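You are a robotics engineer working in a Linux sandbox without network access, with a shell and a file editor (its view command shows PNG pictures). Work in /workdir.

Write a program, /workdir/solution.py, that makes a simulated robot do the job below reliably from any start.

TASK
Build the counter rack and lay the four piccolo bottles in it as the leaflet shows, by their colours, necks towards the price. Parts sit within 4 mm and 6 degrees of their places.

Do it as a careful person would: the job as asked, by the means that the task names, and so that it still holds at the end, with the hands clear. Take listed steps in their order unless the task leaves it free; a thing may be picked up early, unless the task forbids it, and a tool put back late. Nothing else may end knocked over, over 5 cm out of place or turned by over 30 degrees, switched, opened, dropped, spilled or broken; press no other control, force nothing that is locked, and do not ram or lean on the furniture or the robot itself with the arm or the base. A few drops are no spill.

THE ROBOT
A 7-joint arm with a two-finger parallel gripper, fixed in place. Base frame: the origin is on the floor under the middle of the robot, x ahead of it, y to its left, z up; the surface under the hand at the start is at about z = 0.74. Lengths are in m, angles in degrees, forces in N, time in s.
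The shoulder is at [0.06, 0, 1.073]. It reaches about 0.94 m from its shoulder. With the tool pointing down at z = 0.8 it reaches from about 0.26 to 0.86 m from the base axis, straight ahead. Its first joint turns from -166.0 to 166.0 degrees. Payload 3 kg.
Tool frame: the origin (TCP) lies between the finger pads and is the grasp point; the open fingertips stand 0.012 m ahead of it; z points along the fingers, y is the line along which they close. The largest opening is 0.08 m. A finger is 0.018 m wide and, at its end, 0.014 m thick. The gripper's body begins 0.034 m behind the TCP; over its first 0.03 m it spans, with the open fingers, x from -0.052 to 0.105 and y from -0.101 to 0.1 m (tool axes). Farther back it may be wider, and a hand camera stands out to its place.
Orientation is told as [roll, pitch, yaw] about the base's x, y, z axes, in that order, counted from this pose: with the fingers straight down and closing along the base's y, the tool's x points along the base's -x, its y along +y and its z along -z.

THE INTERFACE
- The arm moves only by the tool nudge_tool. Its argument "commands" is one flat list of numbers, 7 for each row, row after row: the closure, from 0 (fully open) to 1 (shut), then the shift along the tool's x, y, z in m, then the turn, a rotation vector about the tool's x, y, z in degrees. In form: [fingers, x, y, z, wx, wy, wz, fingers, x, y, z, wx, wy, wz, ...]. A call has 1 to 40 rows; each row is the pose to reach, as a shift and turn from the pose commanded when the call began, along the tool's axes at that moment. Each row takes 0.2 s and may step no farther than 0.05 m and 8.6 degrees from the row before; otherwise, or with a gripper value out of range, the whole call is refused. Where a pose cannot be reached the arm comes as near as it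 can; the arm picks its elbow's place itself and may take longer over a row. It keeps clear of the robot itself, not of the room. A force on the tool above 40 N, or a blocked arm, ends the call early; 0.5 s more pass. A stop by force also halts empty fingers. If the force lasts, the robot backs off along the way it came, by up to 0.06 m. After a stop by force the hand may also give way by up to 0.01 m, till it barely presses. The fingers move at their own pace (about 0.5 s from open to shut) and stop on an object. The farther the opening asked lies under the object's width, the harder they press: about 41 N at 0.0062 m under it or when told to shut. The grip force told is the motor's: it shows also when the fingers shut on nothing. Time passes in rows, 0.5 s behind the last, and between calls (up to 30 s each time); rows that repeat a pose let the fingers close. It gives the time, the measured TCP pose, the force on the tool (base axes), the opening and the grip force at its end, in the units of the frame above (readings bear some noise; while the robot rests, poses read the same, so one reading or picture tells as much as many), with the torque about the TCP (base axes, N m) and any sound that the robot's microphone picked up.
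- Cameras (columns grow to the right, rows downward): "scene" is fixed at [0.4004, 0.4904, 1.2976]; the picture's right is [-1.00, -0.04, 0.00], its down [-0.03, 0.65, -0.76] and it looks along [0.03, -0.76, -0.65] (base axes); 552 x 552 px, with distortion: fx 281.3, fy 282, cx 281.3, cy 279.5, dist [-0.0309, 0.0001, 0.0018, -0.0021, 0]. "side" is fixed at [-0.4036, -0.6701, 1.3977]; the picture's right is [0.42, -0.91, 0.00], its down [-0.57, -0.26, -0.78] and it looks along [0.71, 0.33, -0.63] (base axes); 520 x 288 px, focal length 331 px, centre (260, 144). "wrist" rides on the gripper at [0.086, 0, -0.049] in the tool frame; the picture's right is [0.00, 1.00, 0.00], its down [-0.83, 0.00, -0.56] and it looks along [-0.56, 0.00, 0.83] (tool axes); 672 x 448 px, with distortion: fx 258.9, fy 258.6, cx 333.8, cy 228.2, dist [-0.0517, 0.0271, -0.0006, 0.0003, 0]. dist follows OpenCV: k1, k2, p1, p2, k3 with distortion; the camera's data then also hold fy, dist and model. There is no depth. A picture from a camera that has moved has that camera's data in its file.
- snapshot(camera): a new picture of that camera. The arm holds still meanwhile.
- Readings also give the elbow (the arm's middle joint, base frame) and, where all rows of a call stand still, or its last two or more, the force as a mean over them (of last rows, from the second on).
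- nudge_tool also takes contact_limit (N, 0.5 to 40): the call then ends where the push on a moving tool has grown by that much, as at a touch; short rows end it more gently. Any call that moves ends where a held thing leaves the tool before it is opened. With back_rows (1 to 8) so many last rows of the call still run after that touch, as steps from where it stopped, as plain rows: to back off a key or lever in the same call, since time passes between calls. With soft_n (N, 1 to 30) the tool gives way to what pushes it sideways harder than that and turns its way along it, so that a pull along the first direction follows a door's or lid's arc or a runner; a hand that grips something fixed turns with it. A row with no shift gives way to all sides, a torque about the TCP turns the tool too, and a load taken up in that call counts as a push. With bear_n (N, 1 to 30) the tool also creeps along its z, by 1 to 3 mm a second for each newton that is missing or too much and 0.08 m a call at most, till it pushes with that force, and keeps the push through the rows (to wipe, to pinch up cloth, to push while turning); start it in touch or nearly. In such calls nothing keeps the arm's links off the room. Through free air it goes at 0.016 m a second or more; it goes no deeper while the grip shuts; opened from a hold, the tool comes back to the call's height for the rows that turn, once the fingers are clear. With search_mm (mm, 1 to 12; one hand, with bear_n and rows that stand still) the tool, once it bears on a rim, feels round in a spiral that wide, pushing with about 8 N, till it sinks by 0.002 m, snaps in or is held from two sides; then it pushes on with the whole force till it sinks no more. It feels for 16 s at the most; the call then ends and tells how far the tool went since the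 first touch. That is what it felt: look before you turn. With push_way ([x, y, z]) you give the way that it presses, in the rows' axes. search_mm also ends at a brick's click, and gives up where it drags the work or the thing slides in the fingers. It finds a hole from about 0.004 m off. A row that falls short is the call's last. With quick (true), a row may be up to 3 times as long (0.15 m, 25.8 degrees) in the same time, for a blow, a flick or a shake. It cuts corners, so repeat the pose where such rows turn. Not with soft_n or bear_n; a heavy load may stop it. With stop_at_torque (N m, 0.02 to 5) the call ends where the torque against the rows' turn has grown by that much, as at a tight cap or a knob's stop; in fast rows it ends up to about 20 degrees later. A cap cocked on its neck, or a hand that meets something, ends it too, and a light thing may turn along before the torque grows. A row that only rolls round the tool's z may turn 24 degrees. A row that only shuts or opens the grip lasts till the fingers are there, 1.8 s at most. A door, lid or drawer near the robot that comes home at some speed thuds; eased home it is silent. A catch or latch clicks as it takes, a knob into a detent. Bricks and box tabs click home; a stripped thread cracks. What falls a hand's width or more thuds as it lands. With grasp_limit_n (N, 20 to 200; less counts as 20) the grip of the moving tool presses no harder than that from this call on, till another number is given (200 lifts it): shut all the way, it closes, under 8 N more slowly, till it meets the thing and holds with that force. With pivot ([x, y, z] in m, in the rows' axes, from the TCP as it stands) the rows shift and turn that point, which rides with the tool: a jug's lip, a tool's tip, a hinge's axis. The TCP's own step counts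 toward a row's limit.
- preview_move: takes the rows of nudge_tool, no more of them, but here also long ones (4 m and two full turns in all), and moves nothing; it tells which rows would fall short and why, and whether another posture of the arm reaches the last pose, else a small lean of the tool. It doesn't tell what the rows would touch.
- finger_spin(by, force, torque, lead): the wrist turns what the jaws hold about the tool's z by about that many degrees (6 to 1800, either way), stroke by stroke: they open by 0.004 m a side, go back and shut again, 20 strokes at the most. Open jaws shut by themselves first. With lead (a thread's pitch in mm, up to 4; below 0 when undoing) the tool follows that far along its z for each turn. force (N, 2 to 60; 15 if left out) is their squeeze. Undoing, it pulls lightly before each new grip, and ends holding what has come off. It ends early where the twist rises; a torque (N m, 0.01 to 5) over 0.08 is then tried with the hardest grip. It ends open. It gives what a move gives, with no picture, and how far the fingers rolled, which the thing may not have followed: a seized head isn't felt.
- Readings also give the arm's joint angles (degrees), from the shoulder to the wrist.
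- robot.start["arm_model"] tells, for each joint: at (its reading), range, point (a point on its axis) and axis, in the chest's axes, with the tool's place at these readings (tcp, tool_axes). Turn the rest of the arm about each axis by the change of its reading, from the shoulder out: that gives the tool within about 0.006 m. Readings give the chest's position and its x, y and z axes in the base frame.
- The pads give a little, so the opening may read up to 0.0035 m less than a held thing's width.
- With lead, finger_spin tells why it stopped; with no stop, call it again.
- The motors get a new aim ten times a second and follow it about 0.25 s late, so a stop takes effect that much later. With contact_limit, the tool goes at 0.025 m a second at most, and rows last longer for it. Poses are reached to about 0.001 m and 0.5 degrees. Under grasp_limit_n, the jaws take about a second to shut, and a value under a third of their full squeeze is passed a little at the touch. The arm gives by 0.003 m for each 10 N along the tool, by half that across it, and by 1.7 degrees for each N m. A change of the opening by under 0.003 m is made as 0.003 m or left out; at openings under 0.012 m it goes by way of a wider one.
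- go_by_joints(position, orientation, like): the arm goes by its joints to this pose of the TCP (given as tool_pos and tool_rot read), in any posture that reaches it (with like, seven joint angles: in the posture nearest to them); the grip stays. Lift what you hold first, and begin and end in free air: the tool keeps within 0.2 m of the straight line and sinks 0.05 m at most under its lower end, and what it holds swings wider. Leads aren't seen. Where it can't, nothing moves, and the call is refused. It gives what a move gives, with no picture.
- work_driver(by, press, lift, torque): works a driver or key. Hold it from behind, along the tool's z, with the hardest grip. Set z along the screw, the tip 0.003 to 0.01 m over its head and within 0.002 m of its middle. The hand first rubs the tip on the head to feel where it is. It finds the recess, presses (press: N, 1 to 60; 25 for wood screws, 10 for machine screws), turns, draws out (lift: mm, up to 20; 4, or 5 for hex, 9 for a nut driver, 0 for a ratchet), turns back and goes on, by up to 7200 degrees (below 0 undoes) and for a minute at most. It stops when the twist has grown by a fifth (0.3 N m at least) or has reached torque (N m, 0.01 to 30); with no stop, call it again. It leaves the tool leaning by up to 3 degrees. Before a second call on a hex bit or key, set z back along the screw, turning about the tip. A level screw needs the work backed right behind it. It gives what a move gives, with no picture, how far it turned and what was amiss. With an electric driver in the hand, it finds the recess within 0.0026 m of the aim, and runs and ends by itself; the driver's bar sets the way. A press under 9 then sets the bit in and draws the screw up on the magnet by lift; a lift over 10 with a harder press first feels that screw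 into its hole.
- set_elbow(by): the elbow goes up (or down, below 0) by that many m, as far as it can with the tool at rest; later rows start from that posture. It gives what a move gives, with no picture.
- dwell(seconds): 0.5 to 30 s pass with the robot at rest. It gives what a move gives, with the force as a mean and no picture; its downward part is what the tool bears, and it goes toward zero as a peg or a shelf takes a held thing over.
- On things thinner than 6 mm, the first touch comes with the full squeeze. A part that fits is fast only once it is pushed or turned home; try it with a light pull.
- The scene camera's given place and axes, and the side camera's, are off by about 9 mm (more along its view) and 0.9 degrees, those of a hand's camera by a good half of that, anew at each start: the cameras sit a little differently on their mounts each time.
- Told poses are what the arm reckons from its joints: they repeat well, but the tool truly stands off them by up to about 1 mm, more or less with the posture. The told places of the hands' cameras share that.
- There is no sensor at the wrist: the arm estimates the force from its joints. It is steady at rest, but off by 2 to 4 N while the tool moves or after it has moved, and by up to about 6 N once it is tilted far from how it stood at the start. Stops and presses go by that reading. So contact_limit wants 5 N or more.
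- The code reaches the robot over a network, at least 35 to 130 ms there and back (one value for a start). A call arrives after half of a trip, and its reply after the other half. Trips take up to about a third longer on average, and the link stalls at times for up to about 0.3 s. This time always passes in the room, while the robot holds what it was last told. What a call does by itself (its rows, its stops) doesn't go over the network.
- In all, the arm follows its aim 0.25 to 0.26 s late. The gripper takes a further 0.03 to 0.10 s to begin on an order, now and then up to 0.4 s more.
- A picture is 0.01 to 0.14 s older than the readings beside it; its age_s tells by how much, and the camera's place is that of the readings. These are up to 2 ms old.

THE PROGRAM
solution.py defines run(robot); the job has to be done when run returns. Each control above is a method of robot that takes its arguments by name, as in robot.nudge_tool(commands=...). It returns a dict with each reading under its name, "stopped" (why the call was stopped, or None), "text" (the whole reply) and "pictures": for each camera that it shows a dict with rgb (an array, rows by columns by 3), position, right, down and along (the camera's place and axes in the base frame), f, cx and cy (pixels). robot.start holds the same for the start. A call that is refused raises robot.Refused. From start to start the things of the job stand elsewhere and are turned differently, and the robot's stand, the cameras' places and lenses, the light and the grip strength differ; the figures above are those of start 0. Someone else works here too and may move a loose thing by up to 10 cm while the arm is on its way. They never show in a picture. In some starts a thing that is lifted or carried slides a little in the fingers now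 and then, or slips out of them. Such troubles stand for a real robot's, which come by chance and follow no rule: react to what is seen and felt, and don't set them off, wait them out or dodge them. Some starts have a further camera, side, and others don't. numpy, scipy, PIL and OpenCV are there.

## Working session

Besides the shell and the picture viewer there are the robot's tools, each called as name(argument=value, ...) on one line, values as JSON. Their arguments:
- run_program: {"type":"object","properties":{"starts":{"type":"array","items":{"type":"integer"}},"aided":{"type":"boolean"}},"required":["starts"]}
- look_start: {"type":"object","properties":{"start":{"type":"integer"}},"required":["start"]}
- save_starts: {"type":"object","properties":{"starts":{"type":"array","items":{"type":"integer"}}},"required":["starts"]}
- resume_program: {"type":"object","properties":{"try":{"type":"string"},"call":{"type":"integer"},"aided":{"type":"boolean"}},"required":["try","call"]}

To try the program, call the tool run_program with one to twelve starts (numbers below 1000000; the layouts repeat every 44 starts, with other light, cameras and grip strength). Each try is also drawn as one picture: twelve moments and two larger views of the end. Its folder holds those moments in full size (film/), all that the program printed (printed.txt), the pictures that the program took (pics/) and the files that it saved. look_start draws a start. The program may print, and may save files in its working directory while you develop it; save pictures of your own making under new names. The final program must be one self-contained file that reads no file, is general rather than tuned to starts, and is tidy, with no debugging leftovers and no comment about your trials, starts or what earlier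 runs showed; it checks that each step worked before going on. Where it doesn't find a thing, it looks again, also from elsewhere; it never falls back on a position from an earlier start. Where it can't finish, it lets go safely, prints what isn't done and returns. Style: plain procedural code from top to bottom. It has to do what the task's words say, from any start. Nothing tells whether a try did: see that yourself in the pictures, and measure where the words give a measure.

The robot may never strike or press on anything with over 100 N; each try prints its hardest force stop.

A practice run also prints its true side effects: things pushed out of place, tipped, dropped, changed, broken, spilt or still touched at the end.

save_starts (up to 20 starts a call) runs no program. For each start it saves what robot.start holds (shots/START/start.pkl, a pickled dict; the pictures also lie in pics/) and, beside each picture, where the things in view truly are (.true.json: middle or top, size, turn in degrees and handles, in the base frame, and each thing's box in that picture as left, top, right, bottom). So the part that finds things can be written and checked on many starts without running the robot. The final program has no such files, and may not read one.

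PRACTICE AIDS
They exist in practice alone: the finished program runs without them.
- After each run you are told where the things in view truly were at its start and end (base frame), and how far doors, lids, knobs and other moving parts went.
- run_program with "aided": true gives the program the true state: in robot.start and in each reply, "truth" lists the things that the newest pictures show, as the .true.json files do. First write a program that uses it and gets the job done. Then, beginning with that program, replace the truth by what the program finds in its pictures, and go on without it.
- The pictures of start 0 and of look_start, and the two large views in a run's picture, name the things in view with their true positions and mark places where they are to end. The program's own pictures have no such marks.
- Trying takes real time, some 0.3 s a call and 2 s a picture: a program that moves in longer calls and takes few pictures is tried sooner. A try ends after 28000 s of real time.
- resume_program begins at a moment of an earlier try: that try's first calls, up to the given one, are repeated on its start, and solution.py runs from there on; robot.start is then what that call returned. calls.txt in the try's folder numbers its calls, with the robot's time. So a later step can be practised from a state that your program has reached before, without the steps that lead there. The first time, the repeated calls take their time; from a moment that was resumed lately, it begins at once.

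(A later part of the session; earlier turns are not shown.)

```bash
cd /workdir && cat tmp/dg.sh; for r in runs/076_*; do echo == $r; grep -E 'TRUTH|False|None|STOP' $r/log.txt | grep -v 'measure_hold\|contact_limit' | cut -c1-150 | head -12; done; python tmp/stat.py | grep 076
```

```text
#!/bin/bash
# digest of a run with mishaps
for d in "$@"; do echo "== $d"; grep -E 'DROP|left the tool|> pick.*[0-9]s inhand|< (pick|place|lower_into|measure_hold) False|line_up None|roll_over|^      [a-z].*[0-9]s$|TRUTH.* (8[0-9]|9[0-9]|1[0-7][0-9]|[2-7][0-9]) [0-9]+$|best_plan None|> park|passed its limit|blocked|put_back|search_mm|find_rack' $d/log.txt | grep -v 'TRUTH piccolo.* 90 [0-9]*$' | sed -E 's/ q \[[^]]*\]//; s/ cpu[0-9.]+//; s/\] t .*STOP stopped in row [0-9]+:/]/; s/\] t .*search_mm.*/] search/' | cut -c1-125 | uniq | head -${N:-40}; done
== runs/076_start187
  TRUTH leaflet [0.629, 0.565, 0.873] -43.0 0 9000
  TRUTH parts board [0.131, 0.605, 0.747] -34.0 0 706
 < survey None cpu8.6 
  TRUTH piccolo bottle [0.324, 0.351, 0.796] -3.0 90 22
  TRUTH piccolo bottle [0.404, 0.346, 0.796] -3.0 90 22
  TRUTH rack post [0.467, 0.395, 0.807] -47.0 0 23
  TRUTH rack post [0.46, 0.281, 0.807] -13.0 0 22
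  < check_place False cpu0.1 
 < place False cpu1.0 
  < check_place False cpu0.1 
  < check_place False cpu0.1 
 < survey None cpu0.3 
== runs/076_start198
  TRUTH leaflet [0.532, -0.564, 0.873] -141.0 0 9000
  TRUTH parts board [0.601, -0.081, 0.747] -136.0 0 635
 < survey None cpu10.0 
  TRUTH piccolo bottle [0.431, -0.303, 0.796] -169.0 90 22
  TRUTH piccolo bottle [0.352, -0.318, 0.796] -169.0 90 21
  TRUTH rack post [0.499, -0.345, 0.807] -80.0 0 21
  TRUTH rack post [0.478, -0.233, 0.807] -116.0 0 21
  TRUTH rack post [0.303, -0.382, 0.807] -76.0 0 22
  TRUTH rack post [0.282, -0.27, 0.807] -101.0 0 21
  TRUTH low cradle rail [0.401, -0.363, 0.849] 11.0 0 21
  TRUTH tall cradle rail [0.38, -0.252, 0.855] 11.0 0 22
  TRUTH piccolo bottle [0.431, -0.305, 0.876] -169.0 90 21
== runs/076_start448
  TRUTH leaflet [0.524, 0.647, 0.873] -46.0 0 9000
  TRUTH parts board [0.087, 0.623, 0.747] -43.0 0 711
 < survey None cpu8.7 
  TRUTH piccolo bottle [0.371, 0.377, 0.796] 174.0 90 21
  TRUTH piccolo bottle [0.291, 0.383, 0.796] 174.0 90 20
  TRUTH rack post [0.437, 0.43, 0.807] -35.0 0 22
  TRUTH rack post [0.426, 0.317, 0.807] -60.0 0 22
  TRUTH rack post [0.238, 0.45, 0.807] 24.0 0 23
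  TRUTH rack post [0.227, 0.336, 0.807] -70.0 0 21
  TRUTH low cradle rail [0.327, 0.328, 0.849] -6.0 0 21
  [225] t 320.7 5  [0.5594, 0.0997, 0.8091] [-0.1, 0.1, -48.2] F [1.2, -0.5, -1.7] w 0.0 q [26, 22, -13, 135, 12, 24, 51] STOP stopped in row 5: the h
 < pick False cpu0.3 
== runs/076_start531
  TRUTH parts board [0.289, 0.612, 0.747] -51.0 0 576
  TRUTH leaflet [0.659, 0.665, 0.873] -47.0 0 9000
 < survey None cpu8.5 
  TRUTH piccolo bottle [0.552, 0.447, 0.796] -147.0 90 21
  TRUTH piccolo bottle [0.486, 0.402, 0.796] -147.0 90 22
  TRUTH rack post [0.57, 0.53, 0.807] 5.0 0 22
  TRUTH rack post [0.632, 0.435, 0.807] -36.0 0 21
  TRUTH rack post [0.403, 0.42, 0.807] 12.0 0 21
  TRUTH rack post [0.466, 0.325, 0.807] -28.0 0 21
  TRUTH low cradle rail [0.549, 0.38, 0.849] 33.0 0 21
  TRUTH tall cradle rail [0.487, 0.476, 0.855] 33.0 0 19
  TRUTH piccolo bottle [0.553, 0.447, 0.876] -147.0 90 20
== runs/076_start532
  TRUTH parts board [0.147, 0.657, 0.747] -53.0 0 626
 < survey None cpu8.9 
  TRUTH piccolo bottle [0.333, 0.446, 0.796] -20.0 90 21
  TRUTH piccolo bottle [0.408, 0.419, 0.796] -20.0 90 22
  TRUTH rack post [0.482, 0.449, 0.807] -48.0 0 21
  TRUTH rack post [0.628, 0.308, 0.801] -43.0 1 3
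   TRUTH rack post [0.445, 0.342, 0.907] -1.0 0 117
   [113] t 175.9 5  [0.4439, 0.3423, 0.8788] [-0.9, 0.7, 54.8] F [-0.2, 1.3, -0.3] w 0.0 q [35, 13, 7, 134, -5, 34, -9] STOP stopped in row 5: the hel
  < line_up None  
 < place False cpu0.6 
  TRUTH rack post [0.444, 0.341, 0.807] -19.0 0 100
  < check_place False cpu0.1 
== runs/076_start536
  TRUTH leaflet [0.524, 0.647, 0.873] -46.0 0 9000
  TRUTH parts board [0.619, 0.152, 0.754] -49.0 0 711
 < survey None cpu7.9 
  TRUTH piccolo bottle [0.371, 0.375, 0.796] 174.0 90 22
  TRUTH piccolo bottle [0.292, 0.384, 0.796] 174.0 90 20
  TRUTH rack post [0.437, 0.43, 0.807] -5.0 0 22
  TRUTH rack post [0.426, 0.317, 0.807] -60.0 0 21
  TRUTH rack post [0.237, 0.45, 0.807] 25.0 0 22
  TRUTH rack post [0.227, 0.337, 0.807] 65.0 0 21
  TRUTH low cradle rail [0.326, 0.327, 0.849] -6.0 0 21
  [230] t 338.2 5  [0.5596, 0.099, 0.8075] [0.2, 0.5, -48.7] F [-0.7, 0.3, -0.4] w 0.0 q [15, 22, -3, 135, 4, 23, 57] STOP stopped in row 5: the held 
 < pick False cpu0.2 
```

```bash
cd /workdir && ./build.sh && md5sum solution.py && mkdir -p tmp/src_v077 && cp src/*.py tmp/src_v077/ && diff <(cat tmp/src_v074/[a-y]_*.py) solution.py; awk 'length>125' solution.py | wc -l; grep -nE 'open\(|pickle|truth|print\(' solution.py; ls runs | sed 's/.*start//' | sort -n | uniq | tail -45 | tr '\n' ' '
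```

```text
1494 solution.py
0182a22c9f63b37ce32b6929026aec06  solution.py
324c324,325
<         fits += [found for found in others if found.support > max(0.5, fits[0].support + 0.04)]
---
>         fits += [found for found in others
>                  if found.support > max(0.5, fits[0].support + 0.04) and found.extent > 0.8 * fits[0].extent]
1173c1174
<     """Updates where the held part sits in the hand, and tells whether the picture bears that out."""
---
>     """Updates where the held part sits in the hand; it has only slid or swung if it matches clearly better that way."""
1176,1184c1177,1186
<     sagged = [shifted(pose, -UP * sag) for sag in np.arange(0, 0.035 if kind == "post" else 0.01, 0.006)]
<     found = best_fit([view], kind, sagged, doubt, axes=view.hand)
<     if merit(found) < -0.2:
<         swung = [stepped(view.hand, (along, 0, sag, 0, turn, 0)) @ state.held.pose
<                  for along in (0, -0.012, 0.012) for sag in (0, 0.012) for turn in (0, -10, 10, -20, 20, -32, 32)]
<         found = max(found, best_fit([view], kind, swung, doubt, axes=view.hand), key=merit)
<     if merit(found) > -0.28:
<         state.held.pose = np.linalg.inv(view.hand) @ found.pose
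<     return merit(found) > -0.28
---
>     sagged = [shifted(pose, -UP * sag) for sag in np.arange(0.006, 0.035 if kind == "post" else 0.01, 0.006)]
>     swung = [stepped(view.hand, (along, 0, sag, 0, turn, 0)) @ state.held.pose
>              for along in (0, -0.012, 0.012) for sag in (0, 0.012) for turn in (0, -10, 10, -20, 20, -32, 32)]
>     found = best_fit([view], kind, [pose], doubt, axes=view.hand)
>     for starts in sagged + [view.hand @ state.held.grasped], swung:
>         other = best_fit([view], kind, starts, doubt, axes=view.hand)
>         found = other if merit(other) > merit(found) + 0.04 else found
>         if merit(found) > -0.2:
>             state.held.pose = np.linalg.inv(view.hand) @ found.pose
>             return
1234c1236,1237
<     state.held = SimpleNamespace(kind=part.kind, pose=np.linalg.inv(state.hand) @ squared(part), home=squared(part),
---
>     in_hand = np.linalg.inv(state.hand) @ squared(part)
>     state.held = SimpleNamespace(kind=part.kind, pose=in_hand, grasped=in_hand, home=squared(part),
1282c1285,1289
<     """Lowers the held part; if it catches, pushes lightly, then feels for the holes.  Tells whether it went down."""
---
>     """Lowers the held part; if it catches, pushes lightly, then feels for the holes.  Tells whether it went down.
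> 
>     A bottle has nothing to catch on, but meets its notches early where it has sagged in the fingers.
>     """
>     short = 0.011 if family(state.held.kind) == "bottle" else 0.004
1285c1292
<         if holding() and state.hand[2, 3] - seat[2, 3] > 0.004 and family(state.held.kind) != "bottle":
---
>         if holding() and state.hand[2, 3] - seat[2, 3] > short and family(state.held.kind) != "bottle":
1288c1295
<     return state.hand[2, 3] - seat[2, 3] < 0.004
---
>     return state.hand[2, 3] - seat[2, 3] < short
0
1486:            print("The plinth was not found.")
1488:        print("A move was refused:", refusal)
1494:            print(f"Not done: step {number + 1}, a {kind}.")
461 462 463 464 465 466 467 468 469 470 471 472 473 474 475 476 477 478 479 480 483 504 505 506 507 508 509 510 511 512 513 514 515 528 529 530 531 532 533 534 535 536 537 538 539 
```

run_program(starts=[516,517,518,519,520,521,522,523,524,525,526,527])

```text
start 516: the program ran to its end; ended at 438 s after 300 calls; force stops 0; side effects: none; picture: runs/077_start516/film.png
truly, at the start (base frame, m): rack plinth middle [0.381, 0.385, 0.767], turned 24.0 degrees; rack post middle [0.642, 0.278, 0.798], turned -42.0 degrees; rack post middle [0.686, 0.238, 0.798], turned -42.0 degrees; rack post middle [0.731, 0.197, 0.798], turned -42.0 degrees; rack post middle [0.775, 0.157, 0.798], turned -42.0 degrees; low cradle rail middle [0.648, 0.151, 0.762], turned -42.0 degrees; tall cradle rail middle [0.588, 0.084, 0.768], turned -42.0 degrees; piccolo bottle middle [0.176, 0.606, 0.775], turned 43.0 degrees; piccolo bottle middle [0.122, 0.555, 0.775], turned 43.0 degrees; piccolo bottle middle [0.23, 0.656, 0.775], turned 43.0 degrees; piccolo bottle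 middle [0.284, 0.707, 0.775], turned 43.0 degrees; parts board middle [0.203, 0.629, 0.747], turned -47.0 degrees
truly, at the end (base frame, m): rack plinth middle [0.381, 0.385, 0.767], turned 24.0 degrees; rack post middle [0.449, 0.478, 0.807], turned 1.0 degrees; rack post middle [0.495, 0.374, 0.807], turned 21.0 degrees; rack post middle [0.267, 0.396, 0.807], turned -4.0 degrees; rack post middle [0.313, 0.292, 0.807], turned -16.0 degrees; low cradle rail middle [0.358, 0.437, 0.849], turned 24.0 degrees; tall cradle rail middle [0.404, 0.333, 0.855], turned 24.0 degrees; piccolo bottle middle [0.342, 0.374, 0.796], turned 24.0 degrees; piccolo bottle middle [0.416, 0.405, 0.796], turned 24.0 degrees; piccolo bottle middle [0.343, 0.372, 0.876], turned 24.0 degrees; piccolo bottle middle [0.416, 0.405, 0.876], turned 24.0 degrees; leaflet middle [0.68, 0.626, 0.873], turned -37.0 degrees; parts board middle [0.641, 0.143, 0.754], turned -42.0 degrees

start 517: the program ran to its end; ended at 440 s after 296 calls; force stops 0; side effects: none; picture: runs/077_start517/film.png
truly, at the start (base frame, m): rack plinth middle [0.514, -0.008, 0.767], turned 59.0 degrees; rack post middle [0.57, -0.24, 0.798], turned -86.0 degrees; rack post middle [0.574, -0.3, 0.798], turned -86.0 degrees; rack post middle [0.578, -0.36, 0.798], turned -86.0 degrees; rack post middle [0.582, -0.42, 0.798], turned -86.0 degrees; low cradle rail middle [0.486, -0.336, 0.762], turned -86.0 degrees; tall cradle rail middle [0.369, -0.338, 0.768], turned 95.0 degrees; piccolo bottle middle [0.432, 0.3, 0.775], turned -2.0 degrees; piccolo bottle middle [0.358, 0.302, 0.775], turned -2.0 degrees; piccolo bottle middle [0.506, 0.298, 0.775], turned -2.0 degrees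; piccolo bottle middle [0.58, 0.296, 0.775], turned -2.0 degrees; parts board middle [0.468, 0.297, 0.747], turned -92.0 degrees
truly, at the end (base frame, m): rack plinth middle [0.514, -0.008, 0.767], turned 59.0 degrees; rack post middle [0.614, 0.049, 0.807], turned -63.0 degrees; rack post middle [0.516, 0.107, 0.807], turned 3.0 degrees; rack post middle [0.512, -0.123, 0.807], turned -53.0 degrees; rack post middle [0.414, -0.065, 0.807], turned -32.0 degrees; low cradle rail middle [0.466, 0.02, 0.849], turned 59.0 degrees; tall cradle rail middle [0.563, -0.037, 0.855], turned -121.0 degrees; piccolo bottle middle [0.49, -0.041, 0.796], turned 59.0 degrees; piccolo bottle middle [0.532, 0.028, 0.796], turned 59.0 degrees; piccolo bottle middle [0.491, -0.041, 0.876], turned 59.0 degrees; piccolo bottle middle [0.532, 0.028, 0.876], turned 59.0 degrees; leaflet middle [0.772, 0.043, 0.873], turned -95.0 degrees; parts board middle [0.476, -0.337, 0.754], turned -86.0 degrees

start 518: the program ran to its end; ended at 437 s after 299 calls; force stops 0; side effects: none; picture: runs/077_start518/film.png
truly, at the start (base frame, m): rack plinth middle [0.319, 0.387, 0.767], turned 108.0 degrees; rack post middle [0.549, 0.319, 0.798], turned -42.0 degrees; rack post middle [0.593, 0.279, 0.798], turned -42.0 degrees; rack post middle [0.638, 0.239, 0.798], turned -42.0 degrees; rack post middle [0.683, 0.199, 0.798], turned -42.0 degrees; low cradle rail middle [0.515, 0.164, 0.762], turned -41.0 degrees; tall cradle rail middle [0.496, 0.125, 0.768], turned -42.0 degrees; piccolo bottle middle [0.077, 0.602, 0.775], turned 51.0 degrees; piccolo bottle middle [0.03, 0.545, 0.775], turned 51.0 degrees; piccolo bottle middle [0.124, 0.66, 0.775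], turned 51.0 degrees; piccolo bottle middle [0.171, 0.717, 0.775], turned 51.0 degrees; parts board middle [0.549, 0.184, 0.754], turned -42.0 degrees
truly, at the end (base frame, m): rack plinth middle [0.319, 0.387, 0.767], turned 108.0 degrees; rack post middle [0.404, 0.31, 0.807], turned -42.0 degrees; rack post middle [0.342, 0.5, 0.807], turned 9.0 degrees; rack post middle [0.234, 0.464, 0.807], turned 44.0 degrees; rack post middle [0.296, 0.274, 0.807], turned 3.0 degrees; low cradle rail middle [0.265, 0.369, 0.849], turned -72.0 degrees; tall cradle rail middle [0.374, 0.405, 0.855], turned 108.0 degrees; piccolo bottle middle [0.329, 0.348, 0.796], turned 108.0 degrees; piccolo bottle middle [0.304, 0.424, 0.796], turned 108.0 degrees; piccolo bottle middle [0.33, 0.348, 0.876], turned 108.0 degrees; piccolo bottle middle [0.305, 0.424, 0.876], turned 108.0 degrees; leaflet middle [0.531, 0.661, 0.873], turned -49.0 degrees; parts board middle [0.549, 0.184, 0.754], turned -42.0 degrees

start 519: the program ran to its end; ended at 670 s after 383 calls; force stops 0; side effects: none; picture: runs/077_start519/film.png
truly, at the start (base frame, m): rack plinth middle [0.363, 0.489, 0.767], turned -142.0 degrees; rack post middle [0.593, 0.366, 0.798], turned -51.0 degrees; rack post middle [0.631, 0.319, 0.798], turned -51.0 degrees; rack post middle [0.669, 0.273, 0.798], turned -51.0 degrees; rack post middle [0.707, 0.226, 0.798], turned -51.0 degrees; low cradle rail middle [0.58, 0.239, 0.762], turned -51.0 degrees; tall cradle rail middle [0.497, 0.165, 0.768], turned 126.0 degrees; piccolo bottle middle [0.095, 0.696, 0.775], turned 47.0 degrees; piccolo bottle middle [0.045, 0.641, 0.775], turned 47.0 degrees; piccolo bottle middle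 [0.145, 0.75, 0.775], turned 47.0 degrees; piccolo bottle middle [0.196, 0.805, 0.775], turned 47.0 degrees; parts board middle [0.121, 0.72, 0.747], turned -43.0 degrees
truly, at the end (base frame, m): rack plinth middle [0.363, 0.489, 0.767], turned -142.0 degrees; rack post middle [0.407, 0.595, 0.807], turned -48.0 degrees; rack post middle [0.477, 0.505, 0.807], turned -12.0 degrees; rack post middle [0.319, 0.383, 0.807], turned 10.0 degrees; rack post middle [0.249, 0.472, 0.807], turned -2.0 degrees; low cradle rail middle [0.398, 0.444, 0.849], turned 38.0 degrees; tall cradle rail middle [0.328, 0.534, 0.855], turned -142.0 degrees; piccolo bottle middle [0.397, 0.511, 0.796], turned -142.0 degrees; piccolo bottle middle [0.333, 0.462, 0.796], turned -142.0 degrees; piccolo bottle middle [0.398, 0.509, 0.876], turned -142.0 degrees; piccolo bottle middle [0.335, 0.46, 0.876], turned -142.0 degrees; leaflet middle [0.571, 0.728, 0.873], turned -41.0 degrees; parts board middle [0.572, 0.233, 0.754], turned -51.0 degrees

start 520: the program ran to its end; ended at 451 s after 303 calls; force stops 0; side effects: none; picture: runs/077_start520/film.png
truly, at the start (base frame, m): rack plinth middle [0.353, 0.423, 0.767], turned -171.0 degrees; rack post middle [0.56, 0.301, 0.798], turned -47.0 degrees; rack post middle [0.601, 0.257, 0.798], turned -47.0 degrees; rack post middle [0.642, 0.214, 0.798], turned -47.0 degrees; rack post middle [0.683, 0.17, 0.798], turned -47.0 degrees; low cradle rail middle [0.556, 0.174, 0.762], turned -47.0 degrees; tall cradle rail middle [0.49, 0.113, 0.768], turned -47.0 degrees; piccolo bottle middle [0.09, 0.636, 0.775], turned 47.0 degrees; piccolo bottle middle [0.039, 0.581, 0.775], turned 47.0 degrees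; piccolo bottle middle [0.14, 0.69, 0.775], turned 47.0 degrees; piccolo bottle middle [0.19, 0.744, 0.775], turned 47.0 degrees; parts board middle [0.549, 0.167, 0.754], turned -47.0 degrees
truly, at the end (base frame, m): rack plinth middle [0.353, 0.423, 0.767], turned -171.0 degrees; rack post middle [0.461, 0.382, 0.807], turned -54.0 degrees; rack post middle [0.443, 0.495, 0.807], turned 12.0 degrees; rack post middle [0.245, 0.464, 0.807], turned 17.0 degrees; rack post middle [0.263, 0.351, 0.807], turned -23.0 degrees; low cradle rail middle [0.362, 0.367, 0.849], turned 9.0 degrees; tall cradle rail middle [0.344, 0.48, 0.855], turned 9.0 degrees; piccolo bottle middle [0.314, 0.414, 0.876], turned -171.0 degrees; piccolo bottle middle [0.314, 0.413, 0.796], turned -171.0 degrees; piccolo bottle middle [0.393, 0.426, 0.876], turned -171.0 degrees; piccolo bottle middle [0.393, 0.426, 0.796], turned -171.0 degrees; leaflet middle [0.531, 0.671, 0.873], turned -44.0 degrees; parts board middle [0.549, 0.167, 0.754], turned -47.0 degrees

start 521: the program ran to its end; ended at 670 s after 371 calls; force stops 0; side effects: none; picture: runs/077_start521/film.png
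truly, at the start (base frame, m): rack plinth middle [0.399, 0.447, 0.767], turned 127.0 degrees; rack post middle [0.636, 0.392, 0.798], turned -45.0 degrees; rack post middle [0.678, 0.35, 0.798], turned -45.0 degrees; rack post middle [0.72, 0.307, 0.798], turned -45.0 degrees; rack post middle [0.763, 0.265, 0.798], turned -45.0 degrees; low cradle rail middle [0.635, 0.265, 0.762], turned -45.0 degrees; tall cradle rail middle [0.56, 0.177, 0.768], turned -37.0 degrees; piccolo bottle middle [0.17, 0.647, 0.775], turned 46.0 degrees; piccolo bottle middle [0.119, 0.594, 0.775], turned 46.0 degrees; piccolo bottle middle [0.221, 0.701, 0.775], turned 46.0 degrees; piccolo bottle middle [0.272, 0.754, 0.775], turned 46.0 degrees; parts board middle [0.628, 0.258, 0.754], turned -45.0 degrees
truly, at the end (base frame, m): rack plinth middle [0.399, 0.447, 0.767], turned 127.0 degrees; rack post middle [0.383, 0.561, 0.807], turned -27.0 degrees; rack post middle [0.415, 0.333, 0.807], turned 167.0 degrees; rack post middle [0.505, 0.402, 0.807], turned -32.0 degrees; rack post middle [0.293, 0.491, 0.807], turned 17.0 degrees; low cradle rail middle [0.354, 0.412, 0.849], turned 128.0 degrees; tall cradle rail middle [0.444, 0.481, 0.855], turned 128.0 degrees; piccolo bottle middle [0.421, 0.413, 0.796], turned 127.0 degrees; piccolo bottle middle [0.373, 0.477, 0.796], turned 127.0 degrees; piccolo bottle middle [0.421, 0.413, 0.876], turned 128.0 degrees; piccolo bottle middle [0.373, 0.477, 0.876], turned 128.0 degrees; parts board middle [0.628, 0.258, 0.754], turned -45.0 degrees; leaflet middle [0.669, 0.687, 0.873], turned -46.0 degrees

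start 522: the program ran to its end; ended at 522 s after 327 calls; force stops 0; side effects: none; picture: runs/077_start522/film.png
truly, at the start (base frame, m): rack plinth middle [0.386, 0.467, 0.767], turned -103.0 degrees; rack post middle [0.577, 0.347, 0.798], turned -43.0 degrees; rack post middle [0.621, 0.306, 0.798], turned -43.0 degrees; rack post middle [0.665, 0.265, 0.798], turned -43.0 degrees; rack post middle [0.708, 0.224, 0.798], turned -43.0 degrees; low cradle rail middle [0.581, 0.22, 0.762], turned -43.0 degrees; tall cradle rail middle [0.506, 0.145, 0.768], turned -52.0 degrees; piccolo bottle middle [0.089, 0.668, 0.775], turned 55.0 degrees; piccolo bottle middle [0.047, 0.608, 0.775], turned 55.0 degrees; piccolo bottle middle [0.132, 0.729, 0.775], turned 55.0 degrees; piccolo bottle middle [0.175, 0.789, 0.775], turned 55.0 degrees; parts board middle [0.112, 0.696, 0.747], turned -35.0 degrees; parts board middle [0.574, 0.213, 0.754], turned -43.0 degrees
truly, at the end (base frame, m): rack plinth middle [0.386, 0.467, 0.767], turned -103.0 degrees; rack post middle [0.464, 0.551, 0.807], turned 0.0 degrees; rack post middle [0.353, 0.577, 0.807], turned 20.0 degrees; rack post middle [0.418, 0.357, 0.807], turned -19.0 degrees; rack post middle [0.308, 0.382, 0.807], turned -16.0 degrees; low cradle rail middle [0.441, 0.454, 0.849], turned 77.0 degrees; tall cradle rail middle [0.331, 0.48, 0.855], turned 77.0 degrees; piccolo bottle middle [0.399, 0.505, 0.796], turned -103.0 degrees; piccolo bottle middle [0.38, 0.427, 0.796], turned -103.0 degrees; piccolo bottle middle [0.4, 0.504, 0.876], turned -103.0 degrees; piccolo bottle middle [0.382, 0.426, 0.876], turned -103.0 degrees; leaflet middle [0.64, 0.629, 0.873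], turned -48.0 degrees; parts board middle [0.574, 0.213, 0.754], turned -43.0 degrees

start 523: the program ran to its end; ended at 425 s after 296 calls; force stops 0; side effects: none; picture: runs/077_start523/film.png
truly, at the start (base frame, m): rack plinth middle [0.525, 0.36, 0.767], turned -78.0 degrees; rack post middle [0.702, 0.236, 0.798], turned -45.0 degrees; rack post middle [0.745, 0.194, 0.798], turned -45.0 degrees; rack post middle [0.787, 0.152, 0.798], turned -45.0 degrees; rack post middle [0.829, 0.109, 0.798], turned -45.0 degrees; low cradle rail middle [0.702, 0.109, 0.762], turned -45.0 degrees; tall cradle rail middle [0.639, 0.045, 0.768], turned -45.0 degrees; piccolo bottle middle [0.254, 0.524, 0.775], turned 47.0 degrees; piccolo bottle middle [0.204, 0.47, 0.775], turned 47.0 degrees; piccolo bottle middle [0.305, 0.579, 0.775], turned 47.0 degrees; piccolo bottle middle [0.355, 0.633, 0.775], turned 47.0 degrees; parts board middle [0.28, 0.549, 0.747], turned -43.0 degrees
truly, at the end (base frame, m): rack plinth middle [0.525, 0.36, 0.767], turned -78.0 degrees; rack post middle [0.56, 0.469, 0.807], turned -23.0 degrees; rack post middle [0.448, 0.445, 0.807], turned -19.0 degrees; rack post middle [0.602, 0.274, 0.807], turned 31.0 degrees; rack post middle [0.491, 0.25, 0.807], turned -26.0 degrees; low cradle rail middle [0.581, 0.372, 0.849], turned 102.0 degrees; tall cradle rail middle [0.47, 0.348, 0.855], turned 102.0 degrees; piccolo bottle middle [0.537, 0.321, 0.876], turned -78.0 degrees; piccolo bottle middle [0.519, 0.399, 0.876], turned -78.0 degrees; piccolo bottle middle [0.537, 0.321, 0.796], turned -78.0 degrees; piccolo bottle middle [0.52, 0.4, 0.796], turned -78.0 degrees; leaflet middle [0.761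, 0.524, 0.873], turned -47.0 degrees; parts board middle [0.695, 0.102, 0.754], turned -45.0 degrees

start 524: the program ran to its end; ended at 462 s after 323 calls; force stops 0; side effects: none; picture: runs/077_start524/film.png
truly, at the start (base frame, m): rack plinth middle [0.414, 0.341, 0.767], turned -113.0 degrees; rack post middle [0.672, 0.281, 0.798], turned -43.0 degrees; rack post middle [0.715, 0.239, 0.798], turned -43.0 degrees; rack post middle [0.759, 0.198, 0.798], turned -43.0 degrees; rack post middle [0.803, 0.157, 0.798], turned -43.0 degrees; low cradle rail middle [0.661, 0.16, 0.762], turned 130.0 degrees; tall cradle rail middle [0.632, 0.081, 0.768], turned -32.0 degrees; piccolo bottle middle [0.211, 0.555, 0.775], turned 54.0 degrees; piccolo bottle middle [0.167, 0.496, 0.775], turned 54.0 degrees; piccolo bottle middle [0.255, 0.615, 0.775], turned 54.0 degrees; piccolo bottle middle [0.298, 0.674, 0.775], turned 54.0 degrees; parts board middle [0.233, 0.583, 0.747], turned -36.0 degrees
truly, at the end (base frame, m): rack plinth middle [0.414, 0.342, 0.767], turned -113.0 degrees; rack post middle [0.504, 0.412, 0.807], turned -2.0 degrees; rack post middle [0.399, 0.456, 0.807], turned 19.0 degrees; rack post middle [0.322, 0.272, 0.807], turned -8.0 degrees; rack post middle [0.427, 0.228, 0.807], turned -18.0 degrees; low cradle rail middle [0.466, 0.32, 0.849], turned -113.0 degrees; tall cradle rail middle [0.361, 0.364, 0.855], turned 67.0 degrees; piccolo bottle middle [0.402, 0.304, 0.876], turned -113.0 degrees; piccolo bottle middle [0.432, 0.378, 0.876], turned -113.0 degrees; piccolo bottle middle [0.402, 0.303, 0.796], turned -113.0 degrees; piccolo bottle middle [0.432, 0.377, 0.796], turned -113.0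 degrees; parts board middle [0.669, 0.146, 0.754], turned -43.0 degrees; leaflet middle [0.625, 0.645, 0.873], turned -39.0 degrees

start 525: the program ran to its end; ended at 459 s after 303 calls; force stops 0; side effects: none; picture: runs/077_start525/film.png
truly, at the start (base frame, m): rack plinth middle [0.537, 0.065, 0.767], turned 167.0 degrees; rack post middle [0.615, -0.184, 0.798], turned -93.0 degrees; rack post middle [0.612, -0.244, 0.798], turned -93.0 degrees; rack post middle [0.609, -0.304, 0.798], turned -93.0 degrees; rack post middle [0.605, -0.364, 0.798], turned -93.0 degrees; low cradle rail middle [0.52, -0.269, 0.762], turned -93.0 degrees; tall cradle rail middle [0.431, -0.264, 0.768], turned -93.0 degrees; piccolo bottle middle [0.473, 0.404, 0.775], turned 0.0 degrees; piccolo bottle middle [0.399, 0.404, 0.775], turned 0.0 degrees; piccolo bottle middle [0.547, 0.404, 0.775], turned 0.0 degrees; piccolo bottle middle [0.621, 0.404, 0.775], turned 0.0 degrees; leaflet middle [0.824, 0.169, 0.873], turned -96.0 degrees; parts board middle [0.511, -0.269, 0.754], turned -93.0 degrees
truly, at the end (base frame, m): rack plinth middle [0.537, 0.065, 0.767], turned 167.0 degrees; rack post middle [0.648, 0.097, 0.807], turned -42.0 degrees; rack post middle [0.622, -0.013, 0.807], turned -53.0 degrees; rack post middle [0.453, 0.143, 0.807], turned -32.0 degrees; rack post middle [0.427, 0.032, 0.807], turned -58.0 degrees; low cradle rail middle [0.525, 0.01, 0.849], turned -13.0 degrees; tall cradle rail middle [0.551, 0.121, 0.855], turned -13.0 degrees; piccolo bottle middle [0.498, 0.072, 0.876], turned 167.0 degrees; piccolo bottle middle [0.498, 0.071, 0.796], turned 167.0 degrees; piccolo bottle middle [0.576, 0.054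, 0.876], turned 167.0 degrees; piccolo bottle middle [0.576, 0.053, 0.796], turned 167.0 degrees; leaflet middle [0.824, 0.169, 0.873], turned -96.0 degrees; parts board middle [0.51, -0.269, 0.754], turned -93.0 degrees

start 526: the program ran to its end; ended at 607 s after 329 calls; force stops 0; side effects: none; picture: runs/077_start526/film.png
truly, at the start (base frame, m): rack plinth middle [0.319, 0.367, 0.767], turned -111.0 degrees; rack post middle [0.604, 0.287, 0.798], turned -48.0 degrees; rack post middle [0.644, 0.242, 0.798], turned -48.0 degrees; rack post middle [0.683, 0.197, 0.798], turned -49.0 degrees; rack post middle [0.723, 0.152, 0.798], turned -49.0 degrees; low cradle rail middle [0.623, 0.161, 0.762], turned 128.0 degrees; tall cradle rail middle [0.493, 0.094, 0.768], turned 144.0 degrees; piccolo bottle middle [0.087, 0.597, 0.775], turned 46.0 degrees; piccolo bottle middle [0.035, 0.544, 0.775], turned 46.0 degrees; piccolo bottle middle [0.139, 0.65, 0.775], turned 46.0 degrees; piccolo bottle middle [0.19, 0.703, 0.775], turned 46.0 degrees; parts board middle [0.113, 0.621, 0.747], turned -44.0 degrees; leaflet middle [0.559, 0.648, 0.873], turned -46.0 degrees
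truly, at the end (base frame, m): rack plinth middle [0.319, 0.367, 0.767], turned -111.0 degrees; rack post middle [0.302, 0.481, 0.807], turned -23.0 degrees; rack post middle [0.408, 0.44, 0.807], turned -47.0 degrees; rack post middle [0.23, 0.295, 0.807], turned -143.0 degrees; rack post middle [0.336, 0.254, 0.807], turned -23.0 degrees; low cradle rail middle [0.372, 0.347, 0.849], turned -111.0 degrees; tall cradle rail middle [0.266, 0.388, 0.855], turned -111.0 degrees; piccolo bottle middle [0.309, 0.328, 0.876], turned -111.0 degrees; piccolo bottle middle [0.309, 0.328, 0.796], turned -111.0 degrees; piccolo bottle middle [0.337, 0.403, 0.876], turned -111.0 degrees; piccolo bottle middle [0.336, 0.404, 0.796], turned -111.0 degrees; leaflet middle [0.559, 0.648, 0.873], turned -46.0 degrees; parts board middle [0.589, 0.153, 0.754], turned -48.0 degrees

start 527: the program ran to its end; ended at 453 s after 304 calls; force stops 0; side effects: none; picture: runs/077_start527/film.png
truly, at the start (base frame, m): rack plinth middle [0.417, 0.002, 0.767], turned 177.0 degrees; rack post middle [0.587, -0.194, 0.798], turned -90.0 degrees; rack post middle [0.587, -0.254, 0.798], turned -90.0 degrees; rack post middle [0.588, -0.314, 0.798], turned -90.0 degrees; rack post middle [0.588, -0.374, 0.798], turned -90.0 degrees; low cradle rail middle [0.474, -0.266, 0.762], turned 102.0 degrees; tall cradle rail middle [0.408, -0.286, 0.768], turned -90.0 degrees; piccolo bottle middle [0.422, 0.276, 0.775], turned 5.0 degrees; piccolo bottle middle [0.349, 0.27, 0.775], turned 5.0 degrees; piccolo bottle middle [0.496, 0.282, 0.775], turned 5.0 degrees; piccolo bottle middle [0.57, 0.288, 0.775], turned 5.0 degrees; parts board middle [0.488,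 -0.285, 0.754], turned -90.0 degrees; leaflet middle [0.796, 0.148, 0.873], turned -80.0 degrees
truly, at the end (base frame, m): rack plinth middle [0.417, 0.002, 0.767], turned 177.0 degrees; rack post middle [0.519, 0.054, 0.807], turned -42.0 degrees; rack post middle [0.515, -0.059, 0.807], turned -66.0 degrees; rack post middle [0.32, 0.063, 0.807], turned -61.0 degrees; rack post middle [0.315, -0.051, 0.807], turned -71.0 degrees; low cradle rail middle [0.415, -0.055, 0.849], turned 177.0 degrees; tall cradle rail middle [0.42, 0.058, 0.855], turned -3.0 degrees; piccolo bottle middle [0.377, 0.0, 0.876], turned 177.0 degrees; piccolo bottle middle [0.377, 0.0, 0.796], turned 177.0 degrees; piccolo bottle middle [0.457, -0.004, 0.876], turned 177.0 degrees; piccolo bottle middle [0.457, -0.004, 0.796], turned 177.0 degrees; parts board middle [0.488, -0.285, 0.754], turned -90.0 degrees
```

```bash
cd /workdir && export OMP_NUM_THREADS=1 && cat tmp/ev.py; python tmp/ev.py <<'E'
516 381 385 24 449 478 495 374 267 396 313 292 358 437 404 333 342 374 416 405 343 372 416 405
517 514 -8 59 614 49 516 107 512 -123 414 -65 466 20 563 -37 490 -41 532 28 491 -41 532 28
518 319 387 108 404 310 342 500 234 464 296 274 265 369 374 405 329 348 304 424 330 348 305 424
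519 363 489 -142 407 595 477 505 319 383 249 472 398 444 328 534 397 511 333 462 398 509 335 460
520 353 423 -171 461 382 443 495 245 464 263 351 362 367 344 480 314 414 314 413 393 426 393 426
521 399 447 127 383 561 415 333 505 402 293 491 354 412 444 481 421 413 373 477 421 413 373 477
522 386 467 -103 464 551 353 577 418 357 308 382 441 454 331 480 399 505 380 427 400 504 382 426
523 525 360 -78 560 469 448 445 602 274 491 250 581 372 470 348 537 321 519 399 537 321 520 400
524 414 342 -113 504 412 399 456 322 272 427 228 466 320 361 364 402 304 432 378 402 303 432 377
525 537 65 167 648 97 622 -13 453 143 427 32 525 10 551 121 498 72 498 71 576 54 576 53
526 319 367 -111 302 481 408 440 230 295 336 254 372 347 266 388 309 328 309 328 337 403 336 404
527 417 2 177 519 54 515 -59 320 63 315 -51 415 -55 420 58 377 0 377 0 457 -4 457 -4
E
cat runs/077_*/printed.txt | sort | uniq -c; python tmp/ends.py tmp/e77.png runs/077_*; cat tmp/mont.py
```

```text
import sys,numpy as np
# line: start plinthx plinthy yaw | 4 posts xy | low xy | tall xy | 4 bottles xy (mm)
for l in sys.stdin:
    v=[float(x) for x in l.split()]
    if not v: continue
    n,x,y,a=v[:4]; P=np.array(v[4:]).reshape(-1,2)-[x,y]; a=np.radians(a); L=P@np.array([[np.cos(a),-np.sin(a)],[np.sin(a),np.cos(a)]])
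    e=[np.hypot(abs(p[0])-100,abs(p[1])-57) for p in L[:4]]+[np.hypot(L[4,0],L[4,1]-57),np.hypot(L[5,0],L[5,1]+57)]+[np.hypot(abs(p[0])-40,p[1]-4) for p in L[6:]]
    print(int(n),'max %.1f'%max(e),np.round(e,1))
516 max 1.8 [0.3 0.7 0.7 0.3 0.2 0.2 1.8 0.1 0.4 0.1]
517 max 1.6 [0.7 0.6 0.6 0.7 1.6 0.4 0.8 0.9 1.3 0.9]
518 max 2.5 [0.5 0.4 0.5 0.4 0.4 0.9 1.5 1.2 2.5 2.2]
519 max 1.8 [0.6 0.7 0.6 0.4 0.1 0.1 0.5 1.2 1.8 1.6]
520 max 1.2 [0.5 0.2 0.5 0.2 0.3 0.7 1.2 0.2 0.7 0.7]
521 max 1.6 [1.4 1.4 0.6 1.6 0.9 0.6 1.2 1.3 1.2 1.3]
522 max 1.6 [0.6 0.3 1.1 0.4 0.6 0.6 0.1 0.9 1.5 1.6]
523 max 1.9 [0.7 1.1 0.5 1.  0.3 0.8 0.7 1.9 0.7 0.6]
524 max 1.6 [1.6 1.6 0.5 0.5 0.5 0.6 0.4 1.5 0.6 1.3]
525 max 2.1 [1.3 0.4 0.6 0.3 1.  1.3 2.1 1.3 2.1 1.3]
526 max 1.5 [0.4 0.1 0.9 0.9 0.5 0.6 0.6 0.6 0.1 1.5]
527 max 1.6 [0.9 1.6 1.2 1.6 1.  0.9 0.2 0.2 0.3 0.3]
import sys,glob,cv2,numpy as np
d=sys.argv[2]; fs=sorted(glob.glob(d+'/pics/*wrist.png'),key=lambda f:int(f.split('/')[-1].split('_')[0])); a,b=int(sys.argv[3]),int(sys.argv[4]); step=int(sys.argv[5]) if len(sys.argv)>5 else 1
ims=[]
for f in fs[a:b:step]:
    im=cv2.resize(cv2.imread(f),(200,133),interpolation=cv2.INTER_AREA); cv2.putText(im,f.split('/')[-1].split('_')[0],(2,14),0,.5,(0,255,255),2); ims.append(im)
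while len(ims)%9: ims.append(ims[0]*0)
cv2.imwrite(sys.argv[1],np.vstack([np.hstack(ims[i:i+9]) for i in range(0,len(ims),9)]))
```

View /workdir/tmp/e77.png

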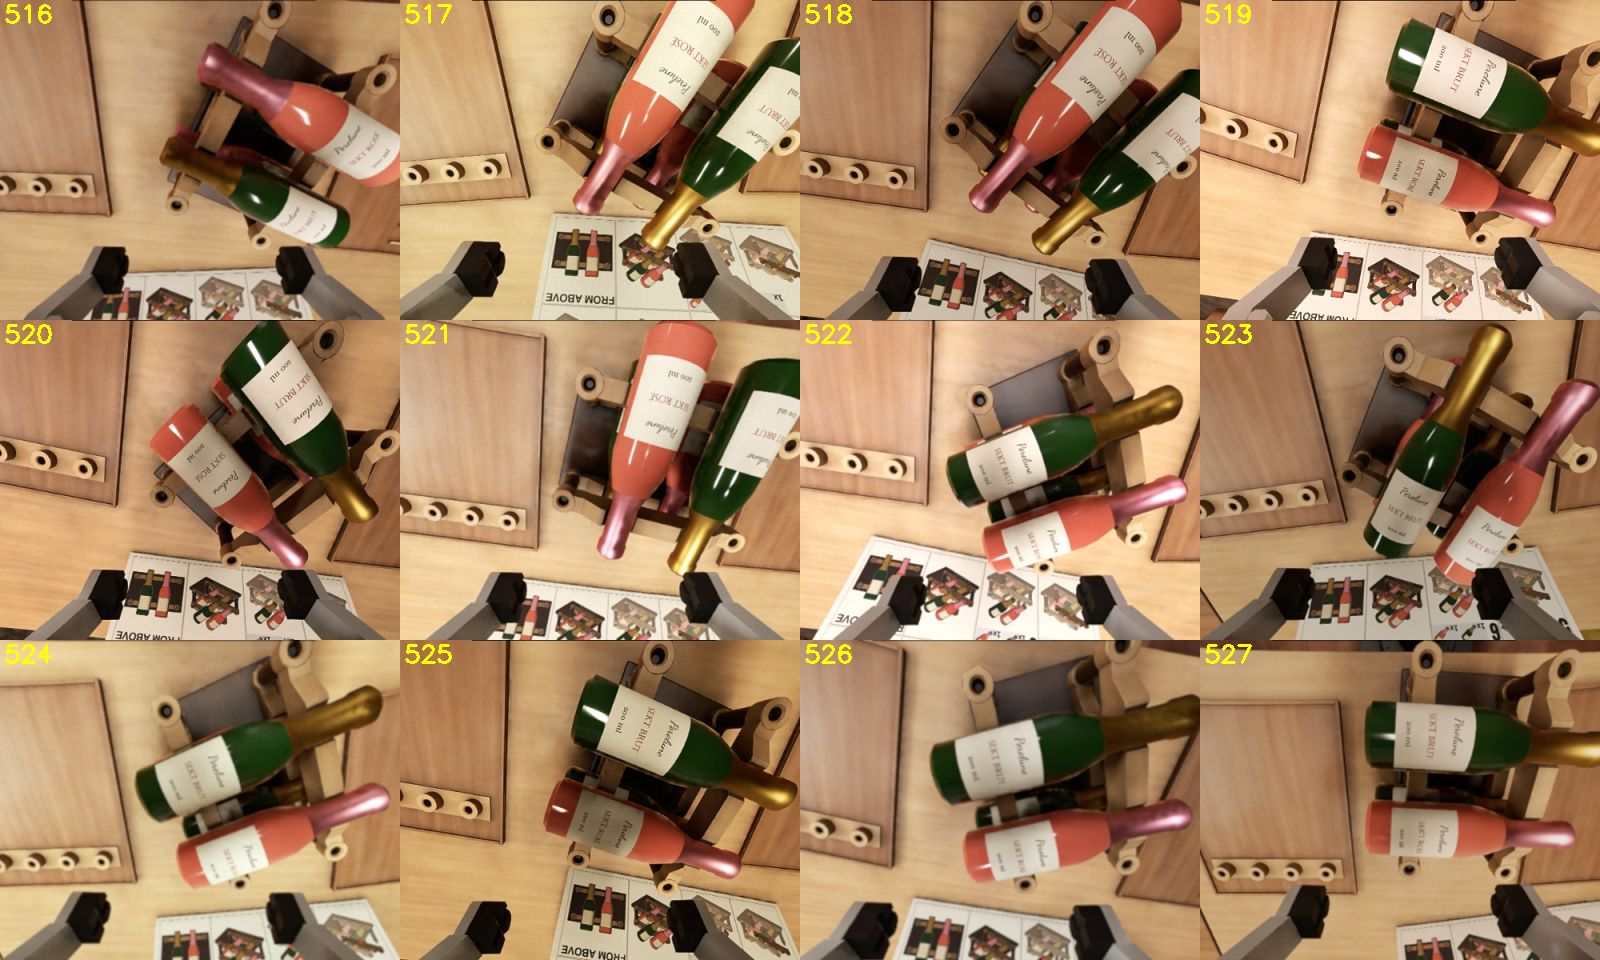

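```bash
cd /workdir && for s in 519 521 522 524 526; do python tmp/mont.py tmp/m$s.png runs/077_start$s 8 200; done; python - <<'E'
import cv2,numpy as np
cv2.imwrite('/workdir/tmp/a.png',np.vstack([cv2.imread(f'/workdir/tmp/m{s}.png') for s in (519,)]))
E
```

```text
(no output)
```

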